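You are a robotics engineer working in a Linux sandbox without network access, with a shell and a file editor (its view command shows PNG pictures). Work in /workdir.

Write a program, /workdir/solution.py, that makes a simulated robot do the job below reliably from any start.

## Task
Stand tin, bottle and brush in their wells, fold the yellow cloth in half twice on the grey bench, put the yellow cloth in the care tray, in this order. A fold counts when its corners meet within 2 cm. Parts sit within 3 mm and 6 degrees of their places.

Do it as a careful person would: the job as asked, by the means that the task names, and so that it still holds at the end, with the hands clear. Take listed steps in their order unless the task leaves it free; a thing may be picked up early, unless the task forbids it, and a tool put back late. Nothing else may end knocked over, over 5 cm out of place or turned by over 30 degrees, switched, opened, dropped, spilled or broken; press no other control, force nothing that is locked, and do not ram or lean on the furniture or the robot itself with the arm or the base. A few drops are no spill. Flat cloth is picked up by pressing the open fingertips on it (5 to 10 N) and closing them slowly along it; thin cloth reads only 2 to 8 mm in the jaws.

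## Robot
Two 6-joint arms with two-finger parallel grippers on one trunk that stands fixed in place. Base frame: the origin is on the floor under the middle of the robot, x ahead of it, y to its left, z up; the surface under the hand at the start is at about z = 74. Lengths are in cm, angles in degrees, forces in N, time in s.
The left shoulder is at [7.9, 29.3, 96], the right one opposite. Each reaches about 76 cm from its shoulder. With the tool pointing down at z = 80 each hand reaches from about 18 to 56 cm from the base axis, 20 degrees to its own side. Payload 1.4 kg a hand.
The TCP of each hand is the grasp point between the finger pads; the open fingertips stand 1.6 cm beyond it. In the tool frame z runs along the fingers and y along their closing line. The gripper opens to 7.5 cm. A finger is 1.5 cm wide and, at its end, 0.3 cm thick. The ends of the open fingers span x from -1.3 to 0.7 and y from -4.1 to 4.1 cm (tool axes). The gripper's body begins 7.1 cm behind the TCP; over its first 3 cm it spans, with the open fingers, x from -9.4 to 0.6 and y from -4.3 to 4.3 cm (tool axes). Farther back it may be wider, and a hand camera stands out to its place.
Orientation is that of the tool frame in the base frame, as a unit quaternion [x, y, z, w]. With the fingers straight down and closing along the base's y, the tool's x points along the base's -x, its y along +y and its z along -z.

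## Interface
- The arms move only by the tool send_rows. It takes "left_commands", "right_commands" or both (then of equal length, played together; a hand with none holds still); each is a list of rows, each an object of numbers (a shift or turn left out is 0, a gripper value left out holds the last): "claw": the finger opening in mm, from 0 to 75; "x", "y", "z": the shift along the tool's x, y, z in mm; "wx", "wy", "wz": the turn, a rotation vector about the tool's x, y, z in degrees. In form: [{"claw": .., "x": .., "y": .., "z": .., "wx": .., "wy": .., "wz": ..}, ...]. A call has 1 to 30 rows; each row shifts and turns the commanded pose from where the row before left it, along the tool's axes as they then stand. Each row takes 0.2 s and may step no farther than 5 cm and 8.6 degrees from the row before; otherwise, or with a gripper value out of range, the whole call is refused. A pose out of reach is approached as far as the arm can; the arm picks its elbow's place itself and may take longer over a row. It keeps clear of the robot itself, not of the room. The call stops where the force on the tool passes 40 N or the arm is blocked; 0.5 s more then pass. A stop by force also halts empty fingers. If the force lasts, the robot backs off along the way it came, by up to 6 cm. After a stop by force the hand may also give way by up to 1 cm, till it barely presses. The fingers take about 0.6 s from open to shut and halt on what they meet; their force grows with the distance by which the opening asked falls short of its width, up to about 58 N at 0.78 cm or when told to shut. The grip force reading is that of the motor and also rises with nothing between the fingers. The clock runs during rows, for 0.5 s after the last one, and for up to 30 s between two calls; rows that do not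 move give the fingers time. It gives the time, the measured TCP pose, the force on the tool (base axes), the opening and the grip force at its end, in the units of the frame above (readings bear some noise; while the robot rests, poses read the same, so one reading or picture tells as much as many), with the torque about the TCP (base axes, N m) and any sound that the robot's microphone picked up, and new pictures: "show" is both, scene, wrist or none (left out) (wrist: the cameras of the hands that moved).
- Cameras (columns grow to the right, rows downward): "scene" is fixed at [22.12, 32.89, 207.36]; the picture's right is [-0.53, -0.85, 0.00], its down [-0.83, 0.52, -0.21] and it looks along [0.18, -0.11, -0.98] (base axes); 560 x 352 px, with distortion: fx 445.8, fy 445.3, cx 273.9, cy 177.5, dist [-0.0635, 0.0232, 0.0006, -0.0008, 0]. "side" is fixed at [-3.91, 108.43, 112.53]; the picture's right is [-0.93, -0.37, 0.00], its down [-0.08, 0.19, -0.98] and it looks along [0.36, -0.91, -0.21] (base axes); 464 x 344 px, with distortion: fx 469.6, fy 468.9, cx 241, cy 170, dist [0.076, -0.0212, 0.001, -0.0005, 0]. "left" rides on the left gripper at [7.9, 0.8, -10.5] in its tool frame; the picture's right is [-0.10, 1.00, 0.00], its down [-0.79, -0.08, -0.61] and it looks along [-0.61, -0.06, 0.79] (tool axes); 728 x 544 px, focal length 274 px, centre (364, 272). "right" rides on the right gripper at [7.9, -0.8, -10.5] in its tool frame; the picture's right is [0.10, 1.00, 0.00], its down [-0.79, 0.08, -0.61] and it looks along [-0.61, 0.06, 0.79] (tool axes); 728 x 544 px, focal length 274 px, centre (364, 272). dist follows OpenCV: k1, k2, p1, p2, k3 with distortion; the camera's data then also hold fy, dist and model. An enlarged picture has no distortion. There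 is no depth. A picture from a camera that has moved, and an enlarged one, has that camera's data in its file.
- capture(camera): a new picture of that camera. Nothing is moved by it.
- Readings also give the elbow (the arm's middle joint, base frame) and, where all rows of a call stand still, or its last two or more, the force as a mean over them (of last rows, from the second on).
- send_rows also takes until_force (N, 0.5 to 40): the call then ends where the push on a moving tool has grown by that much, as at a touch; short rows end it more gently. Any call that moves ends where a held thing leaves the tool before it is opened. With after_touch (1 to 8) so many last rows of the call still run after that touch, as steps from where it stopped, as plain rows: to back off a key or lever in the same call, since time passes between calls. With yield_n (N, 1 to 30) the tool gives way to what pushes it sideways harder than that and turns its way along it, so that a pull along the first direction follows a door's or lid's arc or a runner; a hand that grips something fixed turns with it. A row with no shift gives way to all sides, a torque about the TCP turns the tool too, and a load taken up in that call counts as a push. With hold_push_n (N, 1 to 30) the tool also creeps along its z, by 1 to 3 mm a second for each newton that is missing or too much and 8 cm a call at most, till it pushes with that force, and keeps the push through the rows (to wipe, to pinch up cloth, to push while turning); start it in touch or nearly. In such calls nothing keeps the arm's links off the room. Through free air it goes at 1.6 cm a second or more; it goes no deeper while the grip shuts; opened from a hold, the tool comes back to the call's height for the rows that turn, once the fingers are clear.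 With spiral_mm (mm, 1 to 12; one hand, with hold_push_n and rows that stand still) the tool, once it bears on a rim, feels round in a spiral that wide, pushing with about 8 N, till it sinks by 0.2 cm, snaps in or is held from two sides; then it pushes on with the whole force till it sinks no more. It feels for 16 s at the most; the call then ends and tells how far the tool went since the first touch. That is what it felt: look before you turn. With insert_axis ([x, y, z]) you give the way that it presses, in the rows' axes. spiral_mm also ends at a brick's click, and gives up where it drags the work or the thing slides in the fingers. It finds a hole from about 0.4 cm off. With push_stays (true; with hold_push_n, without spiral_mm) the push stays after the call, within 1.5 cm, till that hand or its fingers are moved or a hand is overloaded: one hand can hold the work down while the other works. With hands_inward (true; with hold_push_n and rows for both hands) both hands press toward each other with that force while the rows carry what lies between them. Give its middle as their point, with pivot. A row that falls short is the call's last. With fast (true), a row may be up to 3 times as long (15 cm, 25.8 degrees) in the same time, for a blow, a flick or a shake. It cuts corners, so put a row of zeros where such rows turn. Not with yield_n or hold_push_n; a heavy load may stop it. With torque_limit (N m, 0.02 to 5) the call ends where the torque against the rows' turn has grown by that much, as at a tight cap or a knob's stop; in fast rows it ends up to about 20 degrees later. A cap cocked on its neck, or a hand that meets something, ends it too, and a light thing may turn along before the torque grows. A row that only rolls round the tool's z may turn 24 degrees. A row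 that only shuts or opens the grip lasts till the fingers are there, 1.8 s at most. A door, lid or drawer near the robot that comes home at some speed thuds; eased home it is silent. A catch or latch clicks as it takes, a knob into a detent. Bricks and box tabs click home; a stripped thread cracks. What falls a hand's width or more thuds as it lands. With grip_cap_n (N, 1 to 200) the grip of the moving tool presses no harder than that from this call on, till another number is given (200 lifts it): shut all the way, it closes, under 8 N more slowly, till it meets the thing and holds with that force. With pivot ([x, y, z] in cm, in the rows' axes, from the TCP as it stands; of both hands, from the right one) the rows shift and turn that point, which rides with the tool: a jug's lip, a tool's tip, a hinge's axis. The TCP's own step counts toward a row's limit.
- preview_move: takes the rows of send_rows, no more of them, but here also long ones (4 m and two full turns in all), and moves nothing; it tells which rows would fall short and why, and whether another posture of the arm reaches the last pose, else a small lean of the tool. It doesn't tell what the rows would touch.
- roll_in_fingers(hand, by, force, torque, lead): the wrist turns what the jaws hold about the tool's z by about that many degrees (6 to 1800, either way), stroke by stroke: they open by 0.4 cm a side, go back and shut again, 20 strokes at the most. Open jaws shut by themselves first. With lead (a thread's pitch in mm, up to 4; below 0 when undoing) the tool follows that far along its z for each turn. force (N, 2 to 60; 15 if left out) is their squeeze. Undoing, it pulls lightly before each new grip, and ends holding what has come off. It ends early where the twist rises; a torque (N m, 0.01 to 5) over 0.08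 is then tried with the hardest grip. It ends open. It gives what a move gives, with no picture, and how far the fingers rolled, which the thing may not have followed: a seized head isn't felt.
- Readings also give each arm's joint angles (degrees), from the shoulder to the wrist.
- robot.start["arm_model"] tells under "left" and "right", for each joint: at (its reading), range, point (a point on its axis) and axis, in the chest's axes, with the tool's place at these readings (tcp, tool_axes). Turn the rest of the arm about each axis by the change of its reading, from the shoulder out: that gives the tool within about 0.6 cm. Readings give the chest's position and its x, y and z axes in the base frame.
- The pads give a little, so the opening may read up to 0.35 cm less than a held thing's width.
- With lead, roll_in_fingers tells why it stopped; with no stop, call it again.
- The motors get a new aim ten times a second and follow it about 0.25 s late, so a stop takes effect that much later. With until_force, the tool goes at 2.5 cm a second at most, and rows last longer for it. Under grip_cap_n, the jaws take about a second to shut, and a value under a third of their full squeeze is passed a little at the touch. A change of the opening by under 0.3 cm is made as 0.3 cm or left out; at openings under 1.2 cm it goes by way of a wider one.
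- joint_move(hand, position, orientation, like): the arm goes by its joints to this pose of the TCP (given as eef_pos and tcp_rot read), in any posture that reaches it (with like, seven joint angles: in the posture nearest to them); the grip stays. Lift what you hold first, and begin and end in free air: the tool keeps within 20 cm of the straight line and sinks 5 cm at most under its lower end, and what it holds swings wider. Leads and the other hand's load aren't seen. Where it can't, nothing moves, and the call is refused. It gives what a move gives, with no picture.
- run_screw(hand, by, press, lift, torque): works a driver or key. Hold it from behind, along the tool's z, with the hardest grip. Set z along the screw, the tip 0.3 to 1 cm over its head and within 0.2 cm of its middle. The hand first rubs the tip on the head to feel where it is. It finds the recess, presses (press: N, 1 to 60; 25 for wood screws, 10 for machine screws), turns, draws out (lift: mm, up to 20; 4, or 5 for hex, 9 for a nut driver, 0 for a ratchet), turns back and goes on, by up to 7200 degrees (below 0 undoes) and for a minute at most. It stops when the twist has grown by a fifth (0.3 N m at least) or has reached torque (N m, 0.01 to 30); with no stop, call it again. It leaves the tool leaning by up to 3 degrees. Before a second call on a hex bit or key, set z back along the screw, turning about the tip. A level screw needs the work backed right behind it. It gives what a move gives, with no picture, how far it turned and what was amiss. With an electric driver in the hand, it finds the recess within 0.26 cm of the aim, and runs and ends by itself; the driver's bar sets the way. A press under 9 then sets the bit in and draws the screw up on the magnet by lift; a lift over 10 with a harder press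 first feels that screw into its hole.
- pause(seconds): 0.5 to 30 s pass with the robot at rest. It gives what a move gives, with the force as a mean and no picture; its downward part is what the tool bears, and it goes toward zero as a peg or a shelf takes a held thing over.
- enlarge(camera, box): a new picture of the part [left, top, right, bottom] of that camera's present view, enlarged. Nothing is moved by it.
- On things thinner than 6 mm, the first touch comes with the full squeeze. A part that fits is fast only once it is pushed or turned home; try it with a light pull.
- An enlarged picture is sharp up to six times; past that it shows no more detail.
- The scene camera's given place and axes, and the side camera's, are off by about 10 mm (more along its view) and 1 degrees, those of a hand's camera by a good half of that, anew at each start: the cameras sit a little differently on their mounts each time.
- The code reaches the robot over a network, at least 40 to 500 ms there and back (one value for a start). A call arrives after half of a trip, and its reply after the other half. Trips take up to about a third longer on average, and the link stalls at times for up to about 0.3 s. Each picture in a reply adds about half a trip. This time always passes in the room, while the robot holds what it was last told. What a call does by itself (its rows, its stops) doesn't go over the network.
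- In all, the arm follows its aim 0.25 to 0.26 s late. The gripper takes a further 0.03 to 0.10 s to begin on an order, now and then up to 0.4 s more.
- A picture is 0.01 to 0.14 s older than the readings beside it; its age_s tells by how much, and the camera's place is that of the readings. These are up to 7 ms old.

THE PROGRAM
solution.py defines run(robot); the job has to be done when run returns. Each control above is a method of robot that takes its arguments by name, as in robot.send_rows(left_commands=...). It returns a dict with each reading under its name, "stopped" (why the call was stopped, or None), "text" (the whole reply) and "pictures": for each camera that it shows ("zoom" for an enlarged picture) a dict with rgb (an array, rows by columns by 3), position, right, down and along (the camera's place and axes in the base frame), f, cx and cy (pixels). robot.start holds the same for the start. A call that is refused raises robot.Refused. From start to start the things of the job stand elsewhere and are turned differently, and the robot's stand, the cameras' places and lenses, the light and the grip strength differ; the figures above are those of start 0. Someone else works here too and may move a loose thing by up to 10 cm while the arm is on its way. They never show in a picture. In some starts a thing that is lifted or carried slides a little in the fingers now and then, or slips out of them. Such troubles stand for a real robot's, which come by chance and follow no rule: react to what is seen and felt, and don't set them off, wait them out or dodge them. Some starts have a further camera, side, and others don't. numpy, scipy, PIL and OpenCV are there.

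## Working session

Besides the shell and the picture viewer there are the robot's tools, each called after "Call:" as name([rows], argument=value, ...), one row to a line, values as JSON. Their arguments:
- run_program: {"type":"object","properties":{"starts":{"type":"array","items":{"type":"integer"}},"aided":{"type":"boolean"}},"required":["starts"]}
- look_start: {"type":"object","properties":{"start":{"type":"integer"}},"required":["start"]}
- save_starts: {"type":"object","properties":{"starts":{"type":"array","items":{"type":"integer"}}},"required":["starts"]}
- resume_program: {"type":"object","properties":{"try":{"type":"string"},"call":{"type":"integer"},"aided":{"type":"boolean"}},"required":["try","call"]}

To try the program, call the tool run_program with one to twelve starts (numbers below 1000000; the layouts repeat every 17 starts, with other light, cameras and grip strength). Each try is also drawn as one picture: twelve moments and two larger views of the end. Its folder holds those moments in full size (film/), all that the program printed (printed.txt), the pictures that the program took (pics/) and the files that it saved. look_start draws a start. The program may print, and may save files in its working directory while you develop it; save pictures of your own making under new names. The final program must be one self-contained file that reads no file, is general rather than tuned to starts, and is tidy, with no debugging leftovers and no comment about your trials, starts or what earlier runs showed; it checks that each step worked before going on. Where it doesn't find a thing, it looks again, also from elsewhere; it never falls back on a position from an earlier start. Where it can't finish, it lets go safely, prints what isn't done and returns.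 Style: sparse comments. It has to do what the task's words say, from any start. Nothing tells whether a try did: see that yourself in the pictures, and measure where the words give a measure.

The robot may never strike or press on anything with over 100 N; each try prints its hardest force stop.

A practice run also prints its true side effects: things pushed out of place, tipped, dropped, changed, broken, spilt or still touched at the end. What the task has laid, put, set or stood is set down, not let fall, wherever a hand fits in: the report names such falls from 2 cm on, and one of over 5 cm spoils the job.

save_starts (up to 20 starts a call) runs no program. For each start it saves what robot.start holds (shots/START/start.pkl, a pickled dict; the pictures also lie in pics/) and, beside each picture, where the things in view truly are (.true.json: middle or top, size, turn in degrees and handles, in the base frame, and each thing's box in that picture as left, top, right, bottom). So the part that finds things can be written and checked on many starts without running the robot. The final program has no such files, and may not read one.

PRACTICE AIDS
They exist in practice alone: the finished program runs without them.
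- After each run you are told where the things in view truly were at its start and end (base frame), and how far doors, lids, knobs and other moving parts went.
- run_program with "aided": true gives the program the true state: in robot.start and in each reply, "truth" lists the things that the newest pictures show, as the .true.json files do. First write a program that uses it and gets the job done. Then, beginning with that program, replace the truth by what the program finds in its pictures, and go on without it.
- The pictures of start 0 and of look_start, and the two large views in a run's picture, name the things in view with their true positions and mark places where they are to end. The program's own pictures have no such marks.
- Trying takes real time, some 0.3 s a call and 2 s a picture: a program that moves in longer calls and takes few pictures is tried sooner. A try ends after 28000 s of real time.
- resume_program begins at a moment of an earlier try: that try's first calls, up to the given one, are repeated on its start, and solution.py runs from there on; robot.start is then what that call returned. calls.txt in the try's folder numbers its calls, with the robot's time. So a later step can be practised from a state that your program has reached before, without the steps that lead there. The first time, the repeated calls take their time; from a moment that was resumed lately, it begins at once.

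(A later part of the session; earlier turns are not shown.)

```bash
cd /workdir && cat dev/dbg.py dev/p2.py dev/psum.sh dev/build.sh dev/ld.py dev/pick.py; cat src/b_pictures.py src/c_tray.py
```

```text
# ---- development aids
import pickle as _pk, time as _time
np.set_printoptions(precision=2, suppress=True, linewidth=220)
_T0 = _time.time()
def LOG(*a):
    with open('dbg.txt', 'a') as f: print(*a, file=f)
class Spy:
    def __init__(s, robot):
        s.r = robot; s.start = robot.start; s.Refused = robot.Refused; s.n = 0; s.truth = {t['name']: t for t in robot.start.get('truth', [])}; s.clock = 0
    def __getattr__(s, name):
        def call(**kw):
            t = _time.time(); r = getattr(s.r, name)(**kw); s.n += 1; s.last = r
            for x in r.get('truth', []): s.truth[x['name']] = x
            s.clock = r.get('clock', s.clock)
            hs = [h for h in ('left', 'right') if h + '_commands' in kw or kw.get('hand') == h]
            LOG('  #%d %s t=%.1f real=%.1f' % (s.n, name, s.clock, _time.time() - t), {k: (len(v) if k.endswith('commands') else v) for k, v in kw.items() if k not in ('position', 'orientation', 'like')},
                *['%s p=%s F=%s T=%s w=%.2f g=%.0f' % (h[0], r[h + '_eef_pos'], r[h + '_ft_force'], r[h + '_ft_torque'], r[h + '_grip_width'], r[h + '_gripper_force']) for h in hs], r.get('stopped') or '')
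            return r
        return call
_add = Arm.add_sighting
def _add2(self, read, camera, fit, guess, pivot):
    e = self.as_true(read, self.errors) @ self.camera_on_tool
    tcp = self.as_true(read, self.errors)[:3, 3]
    LOG('sighting', self.name, len(self.sightings), 'hits', fit.hits, 'share %.2f' % fit.share, 'predicted miss', change_of(tcp, camera @ inverse(e)))
    _add(self, read, camera, fit, guess, pivot)
Arm.add_sighting = _add2
def TW(rig):
    if not hasattr(rig, 'TW'):
        O = np.array(rig.robot.truth['care tray']['top']) + [0, -7.2, -0.6]
        rig.TW = rig.tray @ inverse(flat(O[0], O[1]))
    return rig.TW
def true_corners(rig):
    return apply(TW(rig), rig.robot.truth['yellow cloth']['own_corners'])
def zoom(rig, cam, P, half):
    P = apply(inverse(TW(rig)), P)
    if cam not in rig.robot.start['pictures']: return
    p = rig.robot.start['pictures'][cam]; q = np.array([p['right'], p['down'], p['along']]) @ (np.array(P) - p['position'])
    u = q[:2] / q[2] * p['f'] + [p['cx'], p['cy']]; H, W = p['rgb'].shape[:2]; a = half * p['f'] / q[2]; c = a * H / W
    u = np.clip(u, [a, c], [W - a, H - c])
    return rig.robot.enlarge(camera=cam, box=[int(u[0] - a), int(u[1] - c), int(u[0] + a), int(u[1] + c)])
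def tips(arm):
    return apply(arm.pose, [[0.1, s * (arm.opening / 2 + 0.15), 1.6] for s in (-1, 1)])
def setup(robot, arms='rl'):
    robot = Spy(robot); rig = Rig(robot)
    locate_tray(rig)
    if robot.truth: TW(rig)
    park(rig, rig.left)
    for arm in (rig.right, rig.left):
        if arm.name[0] in arms: survey(rig, arm)
        if arm is rig.right: park(rig, arm)
    return rig
def guarded(f):
    def run(robot):
        import traceback
        try: f(robot)
        except Unfinished as why: LOG('UNFINISHED', why)
        except Exception: LOG('UNFINISHED crash', traceback.format_exc())
    return run
NAMES = dict(tin='green wax tin', bottle='leather cream bottle', brush='wooden polishing brush')
SHOTS = []; RIG = []
def true_part(rig, p):
    t = rig.robot.truth[NAMES[p.name]]; c = apply(TW(rig), t['centre'])
    return flat(c[0], c[1], t['yaw'] + 90 + bearing(TW(rig)[:3, 0]), c[2] - p.height / 2), t.get('tilt')
def true_tray(rig):
    t = rig.robot.truth['care tray']; return TW(rig) @ flat(*t['top'][:2], t['yaw'] + 90) @ flat(0, -7.2, 0, 0)
_look = Rig.look
def _look2(rig, arm):
    view = _look(rig, arm); T = TW(rig)
    SHOTS.append(dict(n=rig.robot.n, tag=arm.name, cam=view.pose, tool=arm.pose, read=arm.read, opening=arm.opening, tray=rig.tray, TW=T, truth=dict(rig.robot.truth)))
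    _pk.dump(SHOTS, open('shots.pkl', 'wb')); return view
Rig.look = _look2
def traced(name, show=lambda *a: ''):
    f = globals()[name]
    def g(*a, **k):
        r = f(*a, **k); LOG(name.upper(), show(r, *a)); return r
    globals()[name] = g
def _err(rig, p, pose):
    g, tilt = true_part(rig, p); return None if pose is None else (pose[:3, 3] - g[:3, 3]).round(2)
def _well(r, rig, p, guess, parts):
    g, tilt = true_part(rig, p); tr = (inverse(true_tray(rig) @ p.seat) @ g)[:3, 3]
    if r[0] is None or r[1] is None: return '%s MISSING %s %s true %s tilt %s' % (p.name, r[0] is None, r[1] is None, tr, tilt)
    m = inverse(r[1] @ p.seat) @ r[0]; return '%s seen %s tilt %.1f true %s tilt %s err %s seated %s' % (p.name, m[:3, 3], np.degrees(np.arccos(m[2, 2])), tr, tilt, m[:3, 3] - tr, is_seated(p, *r))
traced('look_at_well', _well)
traced('spot', lambda r, rig, v, p, *a: '%s %s' % (p.name, _err(rig, p, r)))
traced('pick_up', lambda r, rig, p, *a: '%s %s w %.2f' % (p.name, None if r is None else _err(rig, p, rig.right.pose @ r), rig.right.opening))
traced('carry', lambda r, rig, p, *a: '%s %s' % (p.name, r))
traced('lower_into_well', lambda r, rig, p, *a: '%s %s' % (p.name, r[1]))
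@guarded
def run(robot):
    rig = setup(robot, ''); survey(rig, rig.right); parts = make_parts()
    for p in parts: stand_in_well(rig, p, parts)
    LOG('DONE', [((inverse(true_tray(rig) @ p.seat) @ true_part(rig, p)[0])[:3, 3].round(1).tolist(), true_part(rig, p)[1]) for p in parts], (true_tray(rig) - rig.TW @ flat(*(np.array([t for t in robot.start['truth'] if t['name'] == 'care tray'][0]['top'][:2]) + [0, -7.2])))[:2, 3])
#!/bin/bash
for d in $(ls -d runs/$1_start* | sort -t t -k3 -n); do echo -n "${d#*start}: "; grep -E '^(DONE|UNF|PICK_UP.*None|(CARRY|LOWER).*False$|.*MISSING|[A-Za-z]*Error)|spiral|left the tool' $d/dbg.txt | sed -E 's/.*spiral.*/spiral/; s/.*t=([0-9.]*) real.*p=(\[[^]]*\]).*left the tool.*/SLIP \2/; s/ +/ /g; s/DONE.*/DONE/' | cut -c1-90 | tr '\n' '|'; echo; done
python3 - $1 <<'E'
import glob,re,sys,numpy as np
for n in ('tin','bottle','brush'):
    E=[];S=[];T=[]
    for f in glob.glob('runs/%s_start*/dbg.txt'%sys.argv[1]):
        for l in open(f):
            if l.startswith('LOOK_AT_WELL '+n+' seen'):
                a=[np.array(x.split(),float) for x in re.findall(r'\[([^\]]*)\]',l)]; (E if a[1][2]>0.9 else S).append(a[2])
                if a[1][2]<0.1: T.append(a[1][:2])
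    if E and S: print(n,len(E),np.mean(E,0).round(2),np.std(E,0).round(2),len(S),np.mean(S,0).round(2),np.std(S,0).round(2),'rest',np.mean(T,0).round(2))
E
#!/bin/bash
# usage: build.sh [extra dev file]
cd /workdir; cat src/*.py > solution.py
for f in "$@"; do cat $f >> solution.py; done
import sys, glob, json, pickle, cv2, numpy as np
from PIL import Image
exec(''.join(open(f).read() for f in sorted(glob.glob('/workdir/src/*.py'))))
np.set_printoptions(precision=2, suppress=True, linewidth=200)
def load(run, s):
    d = f'/workdir/runs/{run}_start{s}'; S = pickle.load(open(d + '/shots.pkl', 'rb'))
    zs = sorted(glob.glob(d + '/pics/*_zoom.png')); rs = sorted(glob.glob(d + '/pics/*_right.png'))
    wr = [x for x in S if x['tag'] != 'overview']; rs = rs[len(rs) - len(wr):]
    for x, f in list(zip(wr, rs)) + list(zip([x for x in S if x['tag'] == 'overview'], zs)):
        j = json.load(open(f[:-3] + 'json')); j['rgb'] = np.array(Image.open(f).convert('RGB')); x['pic'] = j; x['file'] = f
    return S
def view_of(x):
    v = View(x['pic'], x['cam'])
    if 'tool' in x:
        for b in hand_blocks(x['opening']): v.hide(b, x['tool'])
    return v
NAMES = dict(tin='green wax tin', bottle='leather cream bottle', brush='wooden polishing brush'); HEIGHT = dict(tin=2.4, bottle=6.8, brush=2.8)
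def true_part(x, name):
    t = x['truth'][NAMES[name]]; c = apply(x['TW'], t['centre'])
    return flat(c[0], c[1], t['yaw'] + 90 + bearing(x['TW'][:3, 0]), c[2] - HEIGHT[name] / 2)
def sheet(ims, cols, f='/workdir/t.png'):
    ims = list(ims); ims += [ims[0] * 0] * (-len(ims) % cols)
    cv2.imwrite(f, np.vstack([np.hstack(ims[i:i + cols]) for i in range(0, len(ims), cols)])[..., ::-1])
import sys,glob,subprocess,re,cv2,numpy as np
# usage: pick.py run starts camera indexes cols width [crop l,t,r,b]
run,starts,cam,idx,cols,w=sys.argv[1:7]; crop=[int(v) for v in sys.argv[7].split(',')] if len(sys.argv)>7 else None
ims=[]
for s in starts.split(','):
    f=sorted(glob.glob(f'runs/{run}_start{s}/pics/*_{cam}.png'))
    for i in idx.split(','):
        try: g=f[int(i)]
        except IndexError: g=f[-1]
        im=cv2.imread(g)
        if crop: im=im[crop[1]:crop[3],crop[0]:crop[2]]
        W=int(w); H=int(W*im.shape[0]/im.shape[1]) if not ims else ims[0].shape[0]
        im=cv2.resize(im,(W,H),interpolation=cv2.INTER_AREA if W<im.shape[1] else cv2.INTER_CUBIC)
        cv2.putText(im,s+':'+g.split('/')[-1][:-4],(3,14),0,0.5,(255,0,255),1); ims.append(im)
c=int(cols); ims+=[ims[0]*0]*(-len(ims)%c)
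cv2.imwrite('t.png',np.vstack([np.hstack(ims[i:i+c]) for i in range(0,len(ims),c)]))
# ---------------------------------------------------------------- pictures

class View:
    """An undistorted picture, its colours scaled so that the bench is white, and its camera's pose."""

    def __init__(self, picture, pose):
        rgb = cv2.GaussianBlur(np.asarray(picture["rgb"], np.float32), (0, 0), 0.8)
        self.rgb = rgb / self.white(rgb)
        self.focal, self.centre = picture["f"], np.array([picture["cx"], picture["cy"]])
        self.size = np.array(rgb.shape[1::-1])
        self.pose = pose
        self.hidden = np.zeros(rgb.shape[:2], np.uint8)

    @staticmethod
    def white(rgb):
        pixels = rgb[::4, ::4].reshape(-1, 3)
        pale = pixels[pixels.min(1) > 0.68 * pixels.max(1)]
        if len(pale) < 50:
            return np.float32(np.percentile(pixels, 90))
        level = pale.mean(1)
        return np.median(pale[level >= 0.7 * np.percentile(level, 97)], 0)

    def pixels(self, points, pose=None):
        """Where points lie in the picture; with a pose they are given in that frame."""
        to_camera = inverse(self.pose) if pose is None else inverse(self.pose) @ pose
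        local = apply(to_camera, points)
        return local[..., :2] / np.maximum(local[..., 2:], 0.5) * self.focal + self.centre

    def on_level(self, pixels, z):
        pixels = np.asarray(pixels, float)
        rays = np.concatenate([(pixels - self.centre) / self.focal, np.ones(pixels.shape[:-1] + (1,))], -1)
        rays = rays @ self.pose[:3, :3].T
        return self.pose[:3, 3] + rays * (z - self.pose[2, 3]) / rays[..., 2:]

    def shows(self, pixels):
        inside = ((pixels > 1) & (pixels < self.size - 2)).all(-1)
        index = np.clip(np.rint(pixels), 0, self.size - 1).astype(int)
        return inside & (self.hidden[index[..., 1], index[..., 0]] == 0)

    def colours(self, pixels):
        where = [pixels[..., 1], pixels[..., 0]]
        return np.stack([map_coordinates(self.rgb[..., k], where, order=1, mode="nearest") for k in range(3)], -1)

    def hide(self, points, pose):
        corners = np.clip(self.pixels(points, pose), -4000, 4000).astype(np.int32)
        cv2.fillConvexPoly(self.hidden, cv2.convexHull(corners), 1)


class Plan:
    """A view redrawn as seen from above; rows run along x and columns along y."""

    def __init__(self, view, low, high, z=BENCH, cell=0.2):
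        self.low, self.cell = np.array(low, float), cell
        x, y = np.meshgrid(np.arange(low[0], high[0], cell), np.arange(low[1], high[1], cell), indexing="ij")
        self.places = np.stack([x, y], -1)
        pixels = view.pixels(np.stack([x, y, np.full_like(x, z)], -1))
        self.rgb, self.seen = view.colours(pixels), view.shows(pixels)

    def place(self, row, column):
        return self.low + self.cell * np.stack([row, column], -1)


def is_brown(rgb):
    red, green, blue = np.moveaxis(rgb, -1, 0)
    return (red > 1.17 * green) & (blue > 0.62 * green) & (green < 0.75)


def is_green(rgb):
    red, green, _ = np.moveaxis(rgb, -1, 0)
    return (green > 1.2 * red) & (green < 0.8)


def is_yellow(rgb):
    red, green, blue = np.moveaxis(rgb, -1, 0)
    return (blue < 0.62 * green) & (red > 0.95 * green) & (red < 1.42 * green) & (green > 0.25)


def edges(points, along, outward, contrast):
    """Rows of edge points: place, direction, outward side, and how the colour rises outward."""
    parts = np.broadcast_arrays(*(np.asarray(a, float) for a in (points, along, outward, contrast)))
    return np.concatenate(parts, -1)


def find_edges(view, pose, model, reach):
    """Looks across each model edge for the nearest strong step in colour."""
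    points, along, outward, contrast = np.split(model, 4, axis=1)
    pixels = view.pixels(points, pose)
    normal = unit(view.pixels(points + 0.01 * along, pose) - pixels)[:, ::-1] * [1, -1]
    normal *= np.sign(((view.pixels(points + 0.01 * outward, pose) - pixels) * normal).sum(1))[:, None]
    steps = np.arange(-reach - 0.5, reach + 0.6, 0.5)
    line = pixels[:, None] + normal[:, None] * steps[None, :, None]
    slope = np.gradient(view.colours(line), axis=1) * 2
    signed = np.einsum("nsc,nc->ns", slope, contrast)
    strength = np.where(contrast.any(1)[:, None], signed, np.linalg.norm(slope, axis=2) / 2)
    peak = (strength[:, 1:-1] >= strength[:, :-2]) & (strength[:, 1:-1] >= strength[:, 2:])
    merit = np.where(peak & view.shows(line)[:, 1:-1], strength[:, 1:-1], 0) / (1 + (steps[1:-1] / reach) ** 2)
    rows, best = np.arange(len(points)), merit.argmax(1) + 1
    before, top, after = (strength[rows, best + k] for k in (-1, 0, 1))
    offset = steps[best] + np.clip(0.25 * (before - after) / np.minimum(before - 2 * top + after, -1e-9), -0.5, 0.5)
    seen = view.shows(pixels)
    return pixels + normal * offset[:, None], normal, seen & (merit.max(1) > 0) & (top > 0.015), seen


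class Fit:
    """A model's pose, refined until its edges lie on those of the picture."""

    def __init__(self, view, guess, model_from, doubt, reaches, pivot=np.zeros(3)):
        """model_from(eye) gives the edges seen from that place in the model's frame. doubt is the
        guess's uncertainty, as a turn about the pivot and a shift, both in the model's frame."""
        change, prior = np.zeros(6), np.diag(1 / np.asarray(doubt, float) ** 2)
        for reach in reaches:
            pose = guess @ about(pivot, change)
            model = model_from(apply(inverse(pose), view.pose[:3, 3]))
            found, normal, usable, seen = find_edges(view, pose, model, reach)
            points, found, normal = model[usable, :3], found[usable], normal[usable]

            def misses(values):
                return ((view.pixels(points, guess @ about(pivot, values)) - found) * normal).sum(1)

            for scale in (reach / 2, reach / 3, reach / 4, reach / 5):
                miss = misses(change)
                slopes = np.array([(misses(change + 1e-3 * axis) - miss) / 1e-3 for axis in np.eye(6)]).T
                weight = 1 / (1 + (miss / scale) ** 2) ** 2 / max(scale, 1.0) ** 2
                self.information = slopes.T @ (slopes * weight[:, None])
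                change = change - np.linalg.solve(self.information + prior, slopes.T @ (miss * weight) + prior @ change)
        self.pose, self.change = guess @ about(pivot, change), change
        self.hits = int((np.abs(misses(change)) < 0.35 * reaches[-1]).sum())
        self.share = self.hits / max(int(seen.sum()), 1)


def circle(radius, count, middle=(0, 0)):
    normals = heading(np.arange(count) * 360 / count).T
    return normals * radius + middle, normals


def rectangle(half, spacing, middle=(0, 0)):
    points, normals = [], []
    for axis in (0, 1):
        run = np.linspace(-1, 1, int(2 * half[1 - axis] / spacing) + 2)[1:-1] * half[1 - axis]
        for sign in (-1, 1):
            normal = sign * np.eye(2)[axis]
            points.append(normal * half[axis] + run[:, None] * np.eye(2)[1 - axis] + middle)
            normals.append(np.tile(normal, (len(run), 1)))
    return np.concatenate(points), np.concatenate(normals)


def level_edges(shape, z, contrast):
    points, normals = shape
    zero = np.zeros(len(points))
    return edges(np.c_[points, zero + z], np.c_[-normals[:, 1], normals[:, 0], zero], np.c_[normals, zero], contrast)


def faces(shape, eye):
    return ((eye[:2] - shape[0]) * shape[1]).sum(1) > 0


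def wall_outline(shape, foot, top, eye, contrast):
    """An upright wall's outline: its foot where it faces the eye, else its top."""
    return level_edges(shape, np.where(faces(shape, eye), foot, top), contrast)


# ---------------------------------------------------------------- the tray

TRAY_HALF, TRAY_TOP, TRAY_FLOOR, WELL_WALL = (10.5, 18.0), 2.4, 0.6, 0.49
TIN_WELL, BOTTLE_WELL, BRUSH_WELL, CLOTH_BAY = (5.71, -10.53), (-4.0, -14.03), (-4.0, -7.41), (0.0, 7.2)
TO_BROWN, TO_PALE = (1.0, -1.0, 0.0), (-0.25, 0.35, 0.35)


def tray_edges(eye):
    model = [wall_outline(rectangle(TRAY_HALF, 0.8), 0, TRAY_TOP, eye, TO_PALE)]
    for outside in (0, 1):
        wall = outside * WELL_WALL
        for (points, normals), top in ((circle(2.89 + wall, 40, TIN_WELL), 1.33),
                                       (circle(1.68 + wall, 28, BOTTLE_WELL), 1.5),
                                       (rectangle((4.62 + wall, 1.72 + wall), 0.6, BRUSH_WELL), 1.3)):
            model.append(wall_outline((points, normals * (2 * outside - 1)), TRAY_FLOOR, top, eye, TO_BROWN))
    return np.concatenate(model)


def beyond_tray(tray, places):
    """How far places lie outside the tray's outline."""
    return (np.abs((places[..., :2] - tray[:2, 3]) @ tray[:2, :2]) - TRAY_HALF).max(-1)


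def tray_pattern():
    """Points on and around the tray, with the weights of brown and of green at each."""
    grid = np.mgrid[-12.5:12.6:1.0, -20.5:20.6:1.0].reshape(2, -1).T
    inside = (np.abs(grid) < TRAY_HALF).all(1)
    rims = np.concatenate([circle(3.15, 20, TIN_WELL)[0], circle(1.95, 12, BOTTLE_WELL)[0],
                           rectangle((4.85, 1.95), 1.0, BRUSH_WELL)[0]])
    points = np.r_[np.c_[grid, np.full(len(grid), 1.5)], np.c_[rims, np.full(len(rims), 1.3)]]
    return (points, np.r_[np.where(inside, 1.0, -3.0), np.zeros(len(rims))],
            np.r_[np.zeros(len(grid)), np.full(len(rims), 2.0)])


def tray_merit(view):
    """A function that tells how well a pose of the tray suits the colours in the view."""
    points, brown_weight, green_weight = tray_pattern()
    brown, green = is_brown(view.rgb), is_green(view.rgb)

    def merit(pose):
        pixels = view.pixels(points, pose)
        seen = view.shows(pixels)
        column, row = np.rint(pixels[seen]).astype(int).T
        return brown_weight[seen] @ brown[row, column] + green_weight[seen] @ green[row, column]

    return merit


def align_tray(view, guess, pivot, doubt):
    """A rough pose of the tray, by a narrowing search around the guess."""
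    merit, best = tray_merit(view), np.zeros(6)
    scatter = np.random.default_rng(0).normal(size=(5, 400, 6)) * doubt
    for scale, changes in zip((1.0, 0.6, 0.35, 0.2, 0.12), scatter):
        best = max(best + scale * np.r_[np.zeros((1, 6)), changes],
                   key=lambda change: merit(guess @ about(pivot, change)) - 2 * norm(change / doubt) ** 2)
    return guess @ about(pivot, best)


def search_tray(view):
    """The tray's rough pose, from a view of the whole bench."""
    plan = Plan(view, (15, -65), (85, 45), BENCH + 1.5, 0.5)
    brown = (is_brown(plan.rgb) & plan.seen).astype(np.float32)
    grid = np.moveaxis(np.mgrid[-24:24.1:0.5, -24:24.1:0.5], 0, -1)
    poses = []
    for yaw in range(-90, 90, 3):
        beyond = (np.abs(grid @ turn([0, 0, yaw])[:2, :2]) - TRAY_HALF).max(-1)
        pattern = np.where(beyond < 0, 1, np.where(beyond < 2.5, -2, 0)).astype(np.float32)
        match = cv2.filter2D(brown, -1, pattern, borderType=cv2.BORDER_CONSTANT)
        place = plan.place(*np.unravel_index(match.argmax(), match.shape))
        poses += [flat(*place, yaw), flat(*place, yaw + 180)]
    return max(poses, key=tray_merit(view))
```

```bash
cd /workdir && ls runs/026_start1 && cat runs/026_start1/dbg.txt | cut -c1-200 | head -90
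```

```text
calls.txt
dbg.txt
film
film.png
pics
printed.txt
shots.pkl
solution.py
  #1 capture t=0.0 real=2.8 {'camera': 'scene'} 
  #2 joint_move t=2.6 real=7.3 {'hand': 'left'} l p=[13.99, 51.7, 96.11] F=[2.3, 1.7, 0.6] T=[-0.02, 0.03, 0.0] w=7.50 g=0 
  #3 send_rows t=3.6 real=2.7 {'left_commands': 2} l p=[14.0, 51.73, 96.1] F=[1.3, 1.7, 1.1] T=[-0.01, -0.01, 0.06] w=7.50 g=0 
  #4 joint_move t=4.9 real=3.4 {'hand': 'right'} r p=[24.79, -43.05, 96.1] F=[1.9, -0.4, 1.3] T=[-0.04, 0.01, -0.01] w=7.50 g=0 
  #5 send_rows t=6.0 real=2.4 {'right_commands': 2} r p=[24.97, -43.27, 96.06] F=[2.0, -1.0, 1.2] T=[0.02, 0.06, -0.04] w=7.50 g=0 
  #6 joint_move t=7.2 real=4.4 {'hand': 'right'} r p=[48.89, -29.44, 93.49] F=[-3.1, 1.0, -0.1] T=[-0.05, 0.03, -0.06] w=7.50 g=0 
  #7 send_rows t=8.3 real=2.8 {'right_commands': 2} r p=[49.02, -29.7, 93.58] F=[-2.8, 0.5, -1.0] T=[0.04, 0.05, -0.01] w=7.50 g=0 
  #8 capture t=8.3 real=2.5 {'camera': 'right'} 
sighting right 0 hits 343 share 0.99 predicted miss [-2.79 -2.47  5.75  0.24 -0.39 -0.4 ]
  #9 joint_move t=10.1 real=4.3 {'hand': 'right'} r p=[51.69, -37.31, 88.68] F=[-4.2, 1.3, -0.8] T=[-0.08, -0.05, -0.02] w=7.50 g=0 
  #10 send_rows t=11.1 real=1.7 {'right_commands': 2} r p=[51.89, -37.23, 89.01] F=[-4.3, 0.2, -0.3] T=[-0.04, -0.02, -0.04] w=7.50 g=0 
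  #11 capture t=11.1 real=5.0 {'camera': 'right'} 
sighting right 1 hits 336 share 1.00 predicted miss [ 0.84 -0.6   1.5  -0.52 -0.49 -0.24]
  #12 joint_move t=12.9 real=3.3 {'hand': 'right'} r p=[60.89, -31.1, 89.13] F=[-6.4, 0.4, -0.8] T=[-0.02, 0.02, -0.01] w=7.50 g=0 
  #13 send_rows t=14.0 real=2.0 {'right_commands': 2} r p=[60.97, -30.83, 89.2] F=[-5.9, -0.1, -1.3] T=[0.05, 0.02, 0.03] w=7.50 g=0 
  #14 capture t=14.0 real=2.9 {'camera': 'right'} 
sighting right 2 hits 165 share 0.98 predicted miss [-0.46 -0.23  0.08  0.23 -0.79 -0.12]
  #15 joint_move t=15.8 real=4.5 {'hand': 'right'} r p=[51.95, -18.96, 88.64] F=[5.0, 1.4, 1.2] T=[0.03, 0.0, 0.04] w=7.50 g=0 
  #16 send_rows t=16.8 real=2.1 {'right_commands': 2} r p=[52.11, -19.93, 88.69] F=[4.2, 0.7, 0.8] T=[0.04, -0.02, 0.01] w=7.50 g=0 
  #17 capture t=16.8 real=4.6 {'camera': 'right'} 
sighting right 3 hits 302 share 0.96 predicted miss [-0.11  0.06  0.17 -0.29  0.1  -0.08]
  #18 joint_move t=18.9 real=3.2 {'hand': 'right'} r p=[44.65, -32.21, 86.99] F=[3.2, -1.2, -0.9] T=[0.02, 0.0, -0.03] w=7.50 g=0 
  #19 send_rows t=19.9 real=2.7 {'right_commands': 2} r p=[45.45, -32.18, 87.39] F=[2.7, -0.6, 0.2] T=[0.03, 0.06, -0.05] w=7.50 g=0 
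  #20 capture t=19.9 real=2.4 {'camera': 'right'} 
sighting right 4 hits 335 share 0.94 predicted miss [-0.09 -0.16 -0.14  0.02 -0.03  0.1 ]
  #21 joint_move t=22.2 real=4.8 {'hand': 'right'} r p=[57.97, -30.08, 88.56] F=[-5.9, 0.3, -0.9] T=[0.01, -0.06, 0.04] w=7.50 g=0 
  #22 send_rows t=23.2 real=5.3 {'right_commands': 2} r p=[57.57, -30.16, 88.54] F=[-6.2, -0.5, -1.0] T=[0.0, -0.06, 0.03] w=7.50 g=0 
  #23 capture t=23.2 real=2.5 {'camera': 'right'} 
sighting right 5 hits 271 share 0.99 predicted miss [ 0.05  0.14 -0.13  0.   -0.14 -0.02]
  #24 send_rows t=25.4 real=4.4 {'right_commands': 4} r p=[57.42, -30.2, 85.69] F=[0.3, -0.3, 0.3] T=[-0.02, 0.03, -0.01] w=7.50 g=0 
  #25 joint_move t=26.7 real=2.4 {'hand': 'right'} r p=[38.35, -24.19, 94.31] F=[0.0, -0.3, 0.7] T=[0.02, -0.08, -0.07] w=7.50 g=0 
  #26 send_rows t=27.7 real=1.6 {'right_commands': 2} r p=[38.08, -24.18, 94.28] F=[1.5, 0.0, 0.1] T=[-0.02, -0.01, -0.06] w=7.50 g=0 
  #27 capture t=27.7 real=3.6 {'camera': 'right'} 
SPOT tin [-0.01 -0.04 -0.02]
SPOT bottle [-0.03 -0.07 -0.06]
SPOT brush [ 0.01 -0.04 -0.1 ]
  #28 joint_move t=31.8 real=8.9 {'hand': 'right'} r p=[37.26, -9.82, 89.38] F=[3.1, 2.4, 0.3] T=[0.01, 0.06, 0.0] w=7.50 g=0 
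  #29 send_rows t=32.8 real=2.4 {'right_commands': 2} r p=[38.0, -9.36, 89.79] F=[1.6, 1.7, 0.2] T=[0.01, 0.05, -0.02] w=7.50 g=0 
  #30 send_rows t=34.5 real=6.0 {'right_commands': 5} r p=[37.79, -9.42, 84.86] F=[-0.3, 0.7, 1.9] T=[0.02, 0.08, -0.02] w=7.50 g=0 
  #31 send_rows t=36.7 real=4.7 {'right_commands': 8} r p=[37.89, -9.34, 78.69] F=[0.4, 0.0, 1.4] T=[0.0, 0.07, 0.0] w=7.50 g=0 
  #32 send_rows t=38.0 real=3.5 {'right_commands': 3} r p=[38.04, -9.51, 78.78] F=[-1.5, 0.1, -1.0] T=[0.04, -0.04, -0.05] w=7.50 g=0 
  #33 send_rows t=39.2 real=3.9 {'right_commands': 3} r p=[38.11, -9.61, 78.78] F=[-0.4, 0.5, -2.0] T=[0.06, 0.01, -0.03] w=7.50 g=0 
  #34 send_rows t=40.5 real=4.2 {'right_commands': 3} r p=[38.2, -9.72, 78.81] F=[-0.4, -0.2, -0.3] T=[-0.01, 0.02, -0.04] w=7.50 g=0 
  #35 send_rows t=41.8 real=3.5 {'right_commands': 3} r p=[38.19, -9.67, 78.82] F=[-1.3, 1.3, 0.0] T=[-0.02, 0.01, -0.03] w=7.50 g=0 
  #36 capture t=41.8 real=5.0 {'camera': 'right'} 
  #37 send_rows t=43.8 real=4.4 {'right_commands': 5} r p=[37.9, -9.63, 75.95] F=[-0.7, -0.2, 1.6] T=[-0.04, 0.03, 0.0] w=7.50 g=0 
  #38 send_rows t=45.0 real=5.0 {'right_commands': 3} r p=[38.04, -9.53, 76.08] F=[-0.4, -0.4, -1.3] T=[-0.03, 0.03, 0.03] w=7.50 g=0 
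  #39 send_rows t=46.3 real=2.9 {'right_commands': 3} r p=[38.12, -9.57, 76.09] F=[0.5, 1.3, -1.8] T=[-0.05, 0.0, 0.03] w=7.50 g=0 
  #40 send_rows t=47.5 real=3.6 {'right_commands': 3} r p=[38.21, -9.53, 76.25] F=[0.5, -0.2, -3.0] T=[-0.02, -0.03, 0.04] w=7.50 g=0 
  #41 capture t=47.5 real=1.9 {'camera': 'right'} 
  #42 send_rows t=50.5 real=6.3 {'right_commands': 7, 'grip_cap_n': 40} r p=[38.2, -9.48, 76.25] F=[1.4, 0.1, -0.1] T=[0.0, -0.02, 0.04] w=5.45 g=39 
  #43 capture t=50.5 real=3.7 {'camera': 'right'} 
PICK_UP tin [-0.06  0.03  0.01] w 5.45
  #44 send_rows t=52.3 real=4.7 {'right_commands': 4} r p=[38.04, -9.54, 79.73] F=[0.0, -0.3, -1.2] T=[0.02, -0.06, 0.01] w=5.45 g=39 
  #45 send_rows t=55.0 real=7.7 {'right_commands': 20} r p=[47.94, -18.69, 80.19] F=[-0.7, 0.3, 0.2] T=[0.01, 0.05, -0.01] w=0.97 g=0 stopped in row 8 (right hand): the held thing left the tool; the c
CARRY tin False
  #46 send_rows t=56.9 real=5.4 {'right_commands': 3} r p=[48.07, -18.8, 80.19] F=[0.2, 0.1, 1.4] T=[0.03, 0.0, -0.02] w=6.79 g=0 
  #47 send_rows t=59.1 real=7.6 {'right_commands': 8} r p=[47.88, -18.91, 83.97] F=[0.0, 0.2, -2.2] T=[0.01, -0.03, -0.04] w=6.79 g=0 
  #48 capture t=59.1 real=3.3 {'camera': 'right'} 
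SPOT tin [ 0.6  -0.04  0.24]
  #49 send_rows t=61.2 real=3.4 {'right_commands': 4} r p=[47.68, -18.96, 84.62] F=[-0.4, -0.4, -1.4] T=[0.02, -0.05, 0.01] w=6.79 g=0 
  #50 send_rows t=63.1 real=1.1 {'right_commands': 6} r p=[44.53, -14.63, 84.85] F=[3.1, 1.5, -0.7] T=[0.01, -0.03, 0.0] w=6.79 g=0 
  #51 send_rows t=65.1 real=1.9 {'right_commands': 7} r p=[44.44, -14.63, 79.9] F=[0.4, -0.7, 1.5] T=[-0.04, 0.02, 0.04] w=7.49 g=0 
  #52 send_rows t=66.4 real=1.1 {'right_commands': 3} r p=[44.44, -14.61, 79.85] F=[2.7, 1.1, -0.1] T=[0.02, 0.06, 0.07] w=7.49 g=0 
  #53 send_rows t=67.7 real=1.2 {'right_commands': 3} r p=[44.43, -14.52, 79.87] F=[1.6, -0.4, -1.6] T=[-0.03, 0.03, 0.01] w=7.49 g=0 
  #54 send_rows t=69.0 real=1.1 {'right_commands': 3} r p=[44.44, -14.56, 79.96] F=[-0.5, -0.8, -1.4] T=[0.05, -0.02, 0.02] w=7.49 g=0 
  #55 send_rows t=70.2 real=1.4 {'right_commands': 3} r p=[44.47, -14.57, 79.98] F=[0.9, -0.4, -2.1] T=[-0.01, -0.03, -0.05] w=7.49 g=0 
  #56 capture t=70.2 real=0.9 {'camera': 'right'} 
  #57 send_rows t=72.2 real=1.2 {'right_commands': 5} r p=[44.24, -14.64, 77.22] F=[0.0, 0.1, 1.4] T=[0.01, 0.03, 0.07] w=7.49 g=0 
  #58 send_rows t=73.5 real=0.8 {'right_commands': 3} r p=[44.15, -14.3, 77.32] F=[0.1, 0.2, -1.3] T=[0.0, 0.04, 0.03] w=7.49 g=0 
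  #59 send_rows t=74.7 real=0.8 {'right_commands': 3} r p=[44.17, -14.27, 77.34] F=[-0.7, -0.2, -1.9] T=[-0.02, 0.05, -0.02] w=7.49 g=0 
  #60 send_rows t=76.0 real=1.7 {'right_commands': 3} r p=[44.35, -14.18, 77.46] F=[-1.1, -0.7, -1.8] T=[-0.01, 0.01, -0.02] w=7.49 g=0 
  #61 send_rows t=77.2 real=1.2 {'right_commands': 3} r p=[44.7, -14.22, 77.64] F=[0.0, -0.7, -1.1] T=[-0.05, 0.0, 0.04] w=7.49 g=0 
  #62 capture t=77.2 real=1.1 {'camera': 'right'} 
  #63 send_rows t=80.2 real=2.4 {'right_commands': 7, 'grip_cap_n': 40} r p=[44.73, -14.21, 77.68] F=[1.8, 1.6, -0.4] T=[-0.06, 0.02, 0.01] w=5.46 g=40 
  #64 capture t=80.2 real=1.5 {'camera': 'right'} 
PICK_UP tin [ 0.56 -0.01  0.19] w 5.46
  #65 send_rows t=82.0 real=1.9 {'right_commands': 4} r p=[44.38, -14.3, 79.28] F=[0.1, -0.6, -1.9] T=[-0.01, -0.05, 0.04] w=5.46 g=39 
  #66 send_rows t=83.3 real=1.4 {'right_commands': 3} r p=[44.54, -14.28, 79.59] F=[-0.3, -0.9, -2.5] T=[0.03, -0.06, 0.05] w=5.46 g=39 
  #67 send_rows t=86.0 real=3.2 {'right_commands': 17} r p=[55.8, -26.55, 79.38] F=[-0.1, -0.1, 0.1] T=[-0.01, -0.06, -0.04] w=5.46 g=39 
  #68 send_rows t=87.2 real=2.0 {'right_commands': 3} r p=[56.26, -26.85, 79.67] F=[2.3, 1.8, 3.0] T=[-0.02, 0.12, -0.05] w=5.46 g=39 
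  #69 send_rows t=88.5 real=1.2 {'right_commands': 3} r p=[55.76, -27.48, 79.7] F=[-0.5, 0.4, 1.4] T=[0.0, -0.01, -0.04] w=5.46 g=39 
CARRY tin True
  #70 send_rows t=89.6 real=1.3 {'right_commands': 5} r p=[56.77, -27.05, 81.21] F=[-0.9, -0.7, 6.4] T=[0.03, 0.12, 0.01] w=5.46 g=39 
  #71 send_rows t=90.8 real=1.2 {'right_commands': 3} r p=[54.56, -27.48, 78.34] F=[3.1, 0.5, 3.4] T=[0.0, 0.09, -0.05] w=5.46 g=39 
  #72 send_rows t=92.1 real=1.1 {'right_commands': 3} r p=[55.84, -27.47, 79.63] F=[0.2, 0.9, 5.6] T=[-0.01, 0.12, -0.04] w=5.46 g=39 
  #73 send_rows t=93.3 real=1.6 {'right_commands': 3} r p=[55.83, -27.48, 79.63] F=[1.2, 0.6, 5.3] T=[0.05, 0.12, -0.04] w=5.46 g=39 
  #74 send_rows t=94.6 real=1.1 {'right_commands': 3} r p=[55.83, -27.49, 79.63] F=[0.9, 0.3, 5.4] T=[0.01, 0.1, -0.05] w=5.46 g=39 
  #75 capture t=94.6 real=1.2 {'camera': 'right'} 
LOOK_AT_WELL tin seen [-7.47  7.36  2.42] tilt 12.7 true [-7.71  7.33  2.3 ] tilt 13 err [0.24 0.03 0.12] seated False
```

```bash
cd /workdir && ls runs/026_start1/pics | head -30 && python3 dev/pick.py 026 1 right 9,10,11,12,13,14,15,16,17 3 500 && sed -n 91,130p runs/026_start1/dbg.txt | cut -c1-170
```

```text
000_left.json
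000_left.png
000_right.json
000_right.png
000_scene.json
000_scene.png
000_side.json
000_side.png
001_scene.json
001_scene.png
009_right.json
009_right.png
013_right.json
013_right.png
016_right.json
016_right.png
020_right.json
020_right.png
023_right.json
023_right.png
027_right.json
027_right.png
032_right.json
032_right.png
043_right.json
043_right.png
049_right.json
049_right.png
052_right.json
052_right.png
  #76 send_rows t=96.4 real=1.4 {'right_commands': 4} r p=[55.91, -27.15, 79.65] F=[-0.5, 0.0, 3.1] T=[0.02, 0.04, 0.01] w=5.46 g=39 
  #77 send_rows t=97.7 real=1.1 {'right_commands': 3} r p=[55.88, -27.53, 79.66] F=[0.8, 1.7, 3.1] T=[-0.01, 0.1, -0.07] w=5.46 g=39 
  #78 send_rows t=98.9 real=1.7 {'right_commands': 3} r p=[55.83, -27.56, 79.64] F=[3.0, 1.0, 6.0] T=[-0.03, 0.12, -0.08] w=5.46 g=39 
  #79 send_rows t=100.2 real=1.4 {'right_commands': 3} r p=[55.85, -27.58, 79.62] F=[2.9, 1.6, 5.8] T=[0.05, 0.11, -0.03] w=5.46 g=39 
  #80 send_rows t=101.4 real=1.0 {'right_commands': 3} r p=[55.85, -27.59, 79.62] F=[2.7, 1.1, 4.9] T=[-0.02, 0.1, -0.06] w=5.46 g=39 
  #81 capture t=101.4 real=1.0 {'camera': 'right'} 
LOOK_AT_WELL tin seen [-7.51  7.28  2.43] tilt 12.7 true [-7.71  7.23  2.3 ] tilt 13 err [0.2  0.05 0.13] seated False
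  #82 send_rows t=103.2 real=1.3 {'right_commands': 4} r p=[55.86, -27.25, 79.66] F=[2.3, -0.9, 3.3] T=[0.02, 0.1, 0.0] w=5.46 g=39 
  #83 send_rows t=104.5 real=1.7 {'right_commands': 3} r p=[55.77, -27.61, 79.64] F=[4.2, 0.8, 6.4] T=[0.03, 0.2, -0.04] w=5.46 g=39 
  #84 send_rows t=105.8 real=1.0 {'right_commands': 3} r p=[55.76, -27.62, 79.64] F=[4.4, 0.8, 6.1] T=[0.01, 0.17, -0.06] w=5.46 g=39 
  #85 send_rows t=107.0 real=1.0 {'right_commands': 3} r p=[55.75, -27.63, 79.64] F=[4.1, 0.1, 5.5] T=[0.02, 0.19, -0.05] w=5.46 g=40 
  #86 send_rows t=108.3 real=1.0 {'right_commands': 3} r p=[55.75, -27.64, 79.64] F=[2.9, 1.3, 6.1] T=[0.05, 0.15, -0.08] w=5.46 g=39 
  #87 capture t=108.3 real=1.1 {'camera': 'right'} 
LOOK_AT_WELL tin seen [-7.57  7.25  2.42] tilt 12.4 true [-7.81  7.23  2.3 ] tilt 13 err [0.24 0.02 0.12] seated False
  #88 send_rows t=110.1 real=1.4 {'right_commands': 4} r p=[55.73, -27.28, 79.64] F=[-1.1, -0.5, 3.5] T=[0.03, 0.09, -0.05] w=5.46 g=39 
  #89 send_rows t=111.4 real=1.8 {'right_commands': 3} r p=[55.71, -27.62, 79.63] F=[2.2, 1.1, 5.3] T=[-0.01, 0.13, -0.08] w=5.46 g=39 
  #90 send_rows t=112.6 real=1.1 {'right_commands': 3} r p=[55.71, -27.63, 79.63] F=[1.8, 1.1, 6.3] T=[0.03, 0.15, -0.08] w=5.46 g=39 
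  #91 send_rows t=113.9 real=1.2 {'right_commands': 3} r p=[55.7, -27.64, 79.63] F=[1.6, 1.2, 5.7] T=[0.03, 0.13, -0.06] w=5.46 g=39 
  #92 send_rows t=115.1 real=1.2 {'right_commands': 3} r p=[55.7, -27.65, 79.63] F=[2.8, 0.0, 5.1] T=[0.02, 0.07, -0.07] w=5.46 g=40 
  #93 capture t=115.1 real=1.6 {'camera': 'right'} 
LOOK_AT_WELL tin seen [-7.58  7.21  2.42] tilt 12.7 true [-7.81  7.13  2.3 ] tilt 13 err [0.23 0.08 0.12] seated False
  #94 send_rows t=117.7 real=2.3 {'right_commands': 7} r p=[55.8, -27.23, 79.56] F=[-4.8, -2.1, 6.1] T=[0.02, 0.24, -0.02] w=5.46 g=40 
  #95 capture t=117.7 real=1.6 {'camera': 'right'} 
LOOK_AT_WELL tin seen [-7.57  7.24  2.42] tilt 12.6 true [-7.81  7.23  2.3 ] tilt 13 err [0.24 0.01 0.12] seated False
  #96 send_rows t=130.0 real=11.0 {'right_commands': 5, 'hold_push_n': 8, 'spiral_mm': 5, 'insert_axis': [-0.15939695031134732, 0.023209456649512454, 0.9869417071709333]}
  #97 capture t=130.0 real=1.6 {'camera': 'right'} 
LOOK_AT_WELL tin seen [-7.31  7.29  1.82] tilt 0.1 true [-7.31  7.23  1.8 ] tilt 0 err [0.   0.06 0.02] seated False
LOWER_INTO_WELL tin False
  #98 send_rows t=131.6 real=1.7 {'right_commands': 3} r p=[56.4, -27.43, 79.14] F=[0.0, 0.9, 0.9] T=[0.04, -0.05, 0.0] w=5.46 g=39 
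  #99 joint_move t=132.5 real=0.8 {'hand': 'right'} r p=[56.34, -27.41, 79.35] F=[-1.3, 0.6, -0.5] T=[-0.01, 0.04, 0.02] w=5.46 g=39 
  #100 send_rows t=133.5 real=0.9 {'right_commands': 2} r p=[56.3, -27.39, 79.32] F=[0.2, -0.4, -0.6] T=[-0.03, -0.01, 0.0] w=5.46 g=39 
  #101 send_rows t=134.5 real=0.9 {'right_commands': 8} r p=[57.22, -27.83, 79.82] F=[-3.1, -0.4, 0.9] T=[-0.01, -0.03, 0.01] w=5.46 g=38 
  #102 send_rows t=135.8 real=1.1 {'right_commands': 3} r p=[56.78, -28.92, 79.11] F=[2.0, 0.8, 3.2] T=[0.02, -0.07, -0.05] w=5.46 g=39 
  #103 send_rows t=137.0 real=1.1 {'right_commands': 3} r p=[56.67, -28.98, 79.75] F=[-0.4, 0.2, -1.4] T=[0.05, -0.05, -0.05] w=5.46 g=39 
CARRY tin True
  #104 send_rows t=138.7 real=2.3 {'right_commands': 5} r p=[56.9, -28.49, 79.06] F=[-4.6, -1.6, 3.6] T=[0.07, 0.09, 0.02] w=5.46 g=39 
  #105 send_rows t=140.1 real=1.5 {'right_commands': 3} r p=[56.94, -28.82, 79.05] F=[-1.7, 0.0, 6.5] T=[0.05, 0.12, -0.07] w=5.46 g=39 
  #106 send_rows t=141.4 real=1.5 {'right_commands': 3} r p=[56.9, -28.92, 79.01] F=[0.6, 1.0, 6.8] T=[0.1, 0.14, -0.04] w=5.46 g=39 
  #107 send_rows t=142.7 real=1.5 {'right_commands': 3} r p=[56.9, -28.92, 79.01] F=[0.3, 0.2, 7.0] T=[0.09, 0.12, -0.03] w=5.46 g=39 
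  #108 send_rows t=143.9 real=1.4 {'right_commands': 3} r p=[56.87, -28.93, 79.0] F=[2.3, 0.7, 9.0] T=[0.13, 0.09, -0.04] w=5.46 g=39 
```

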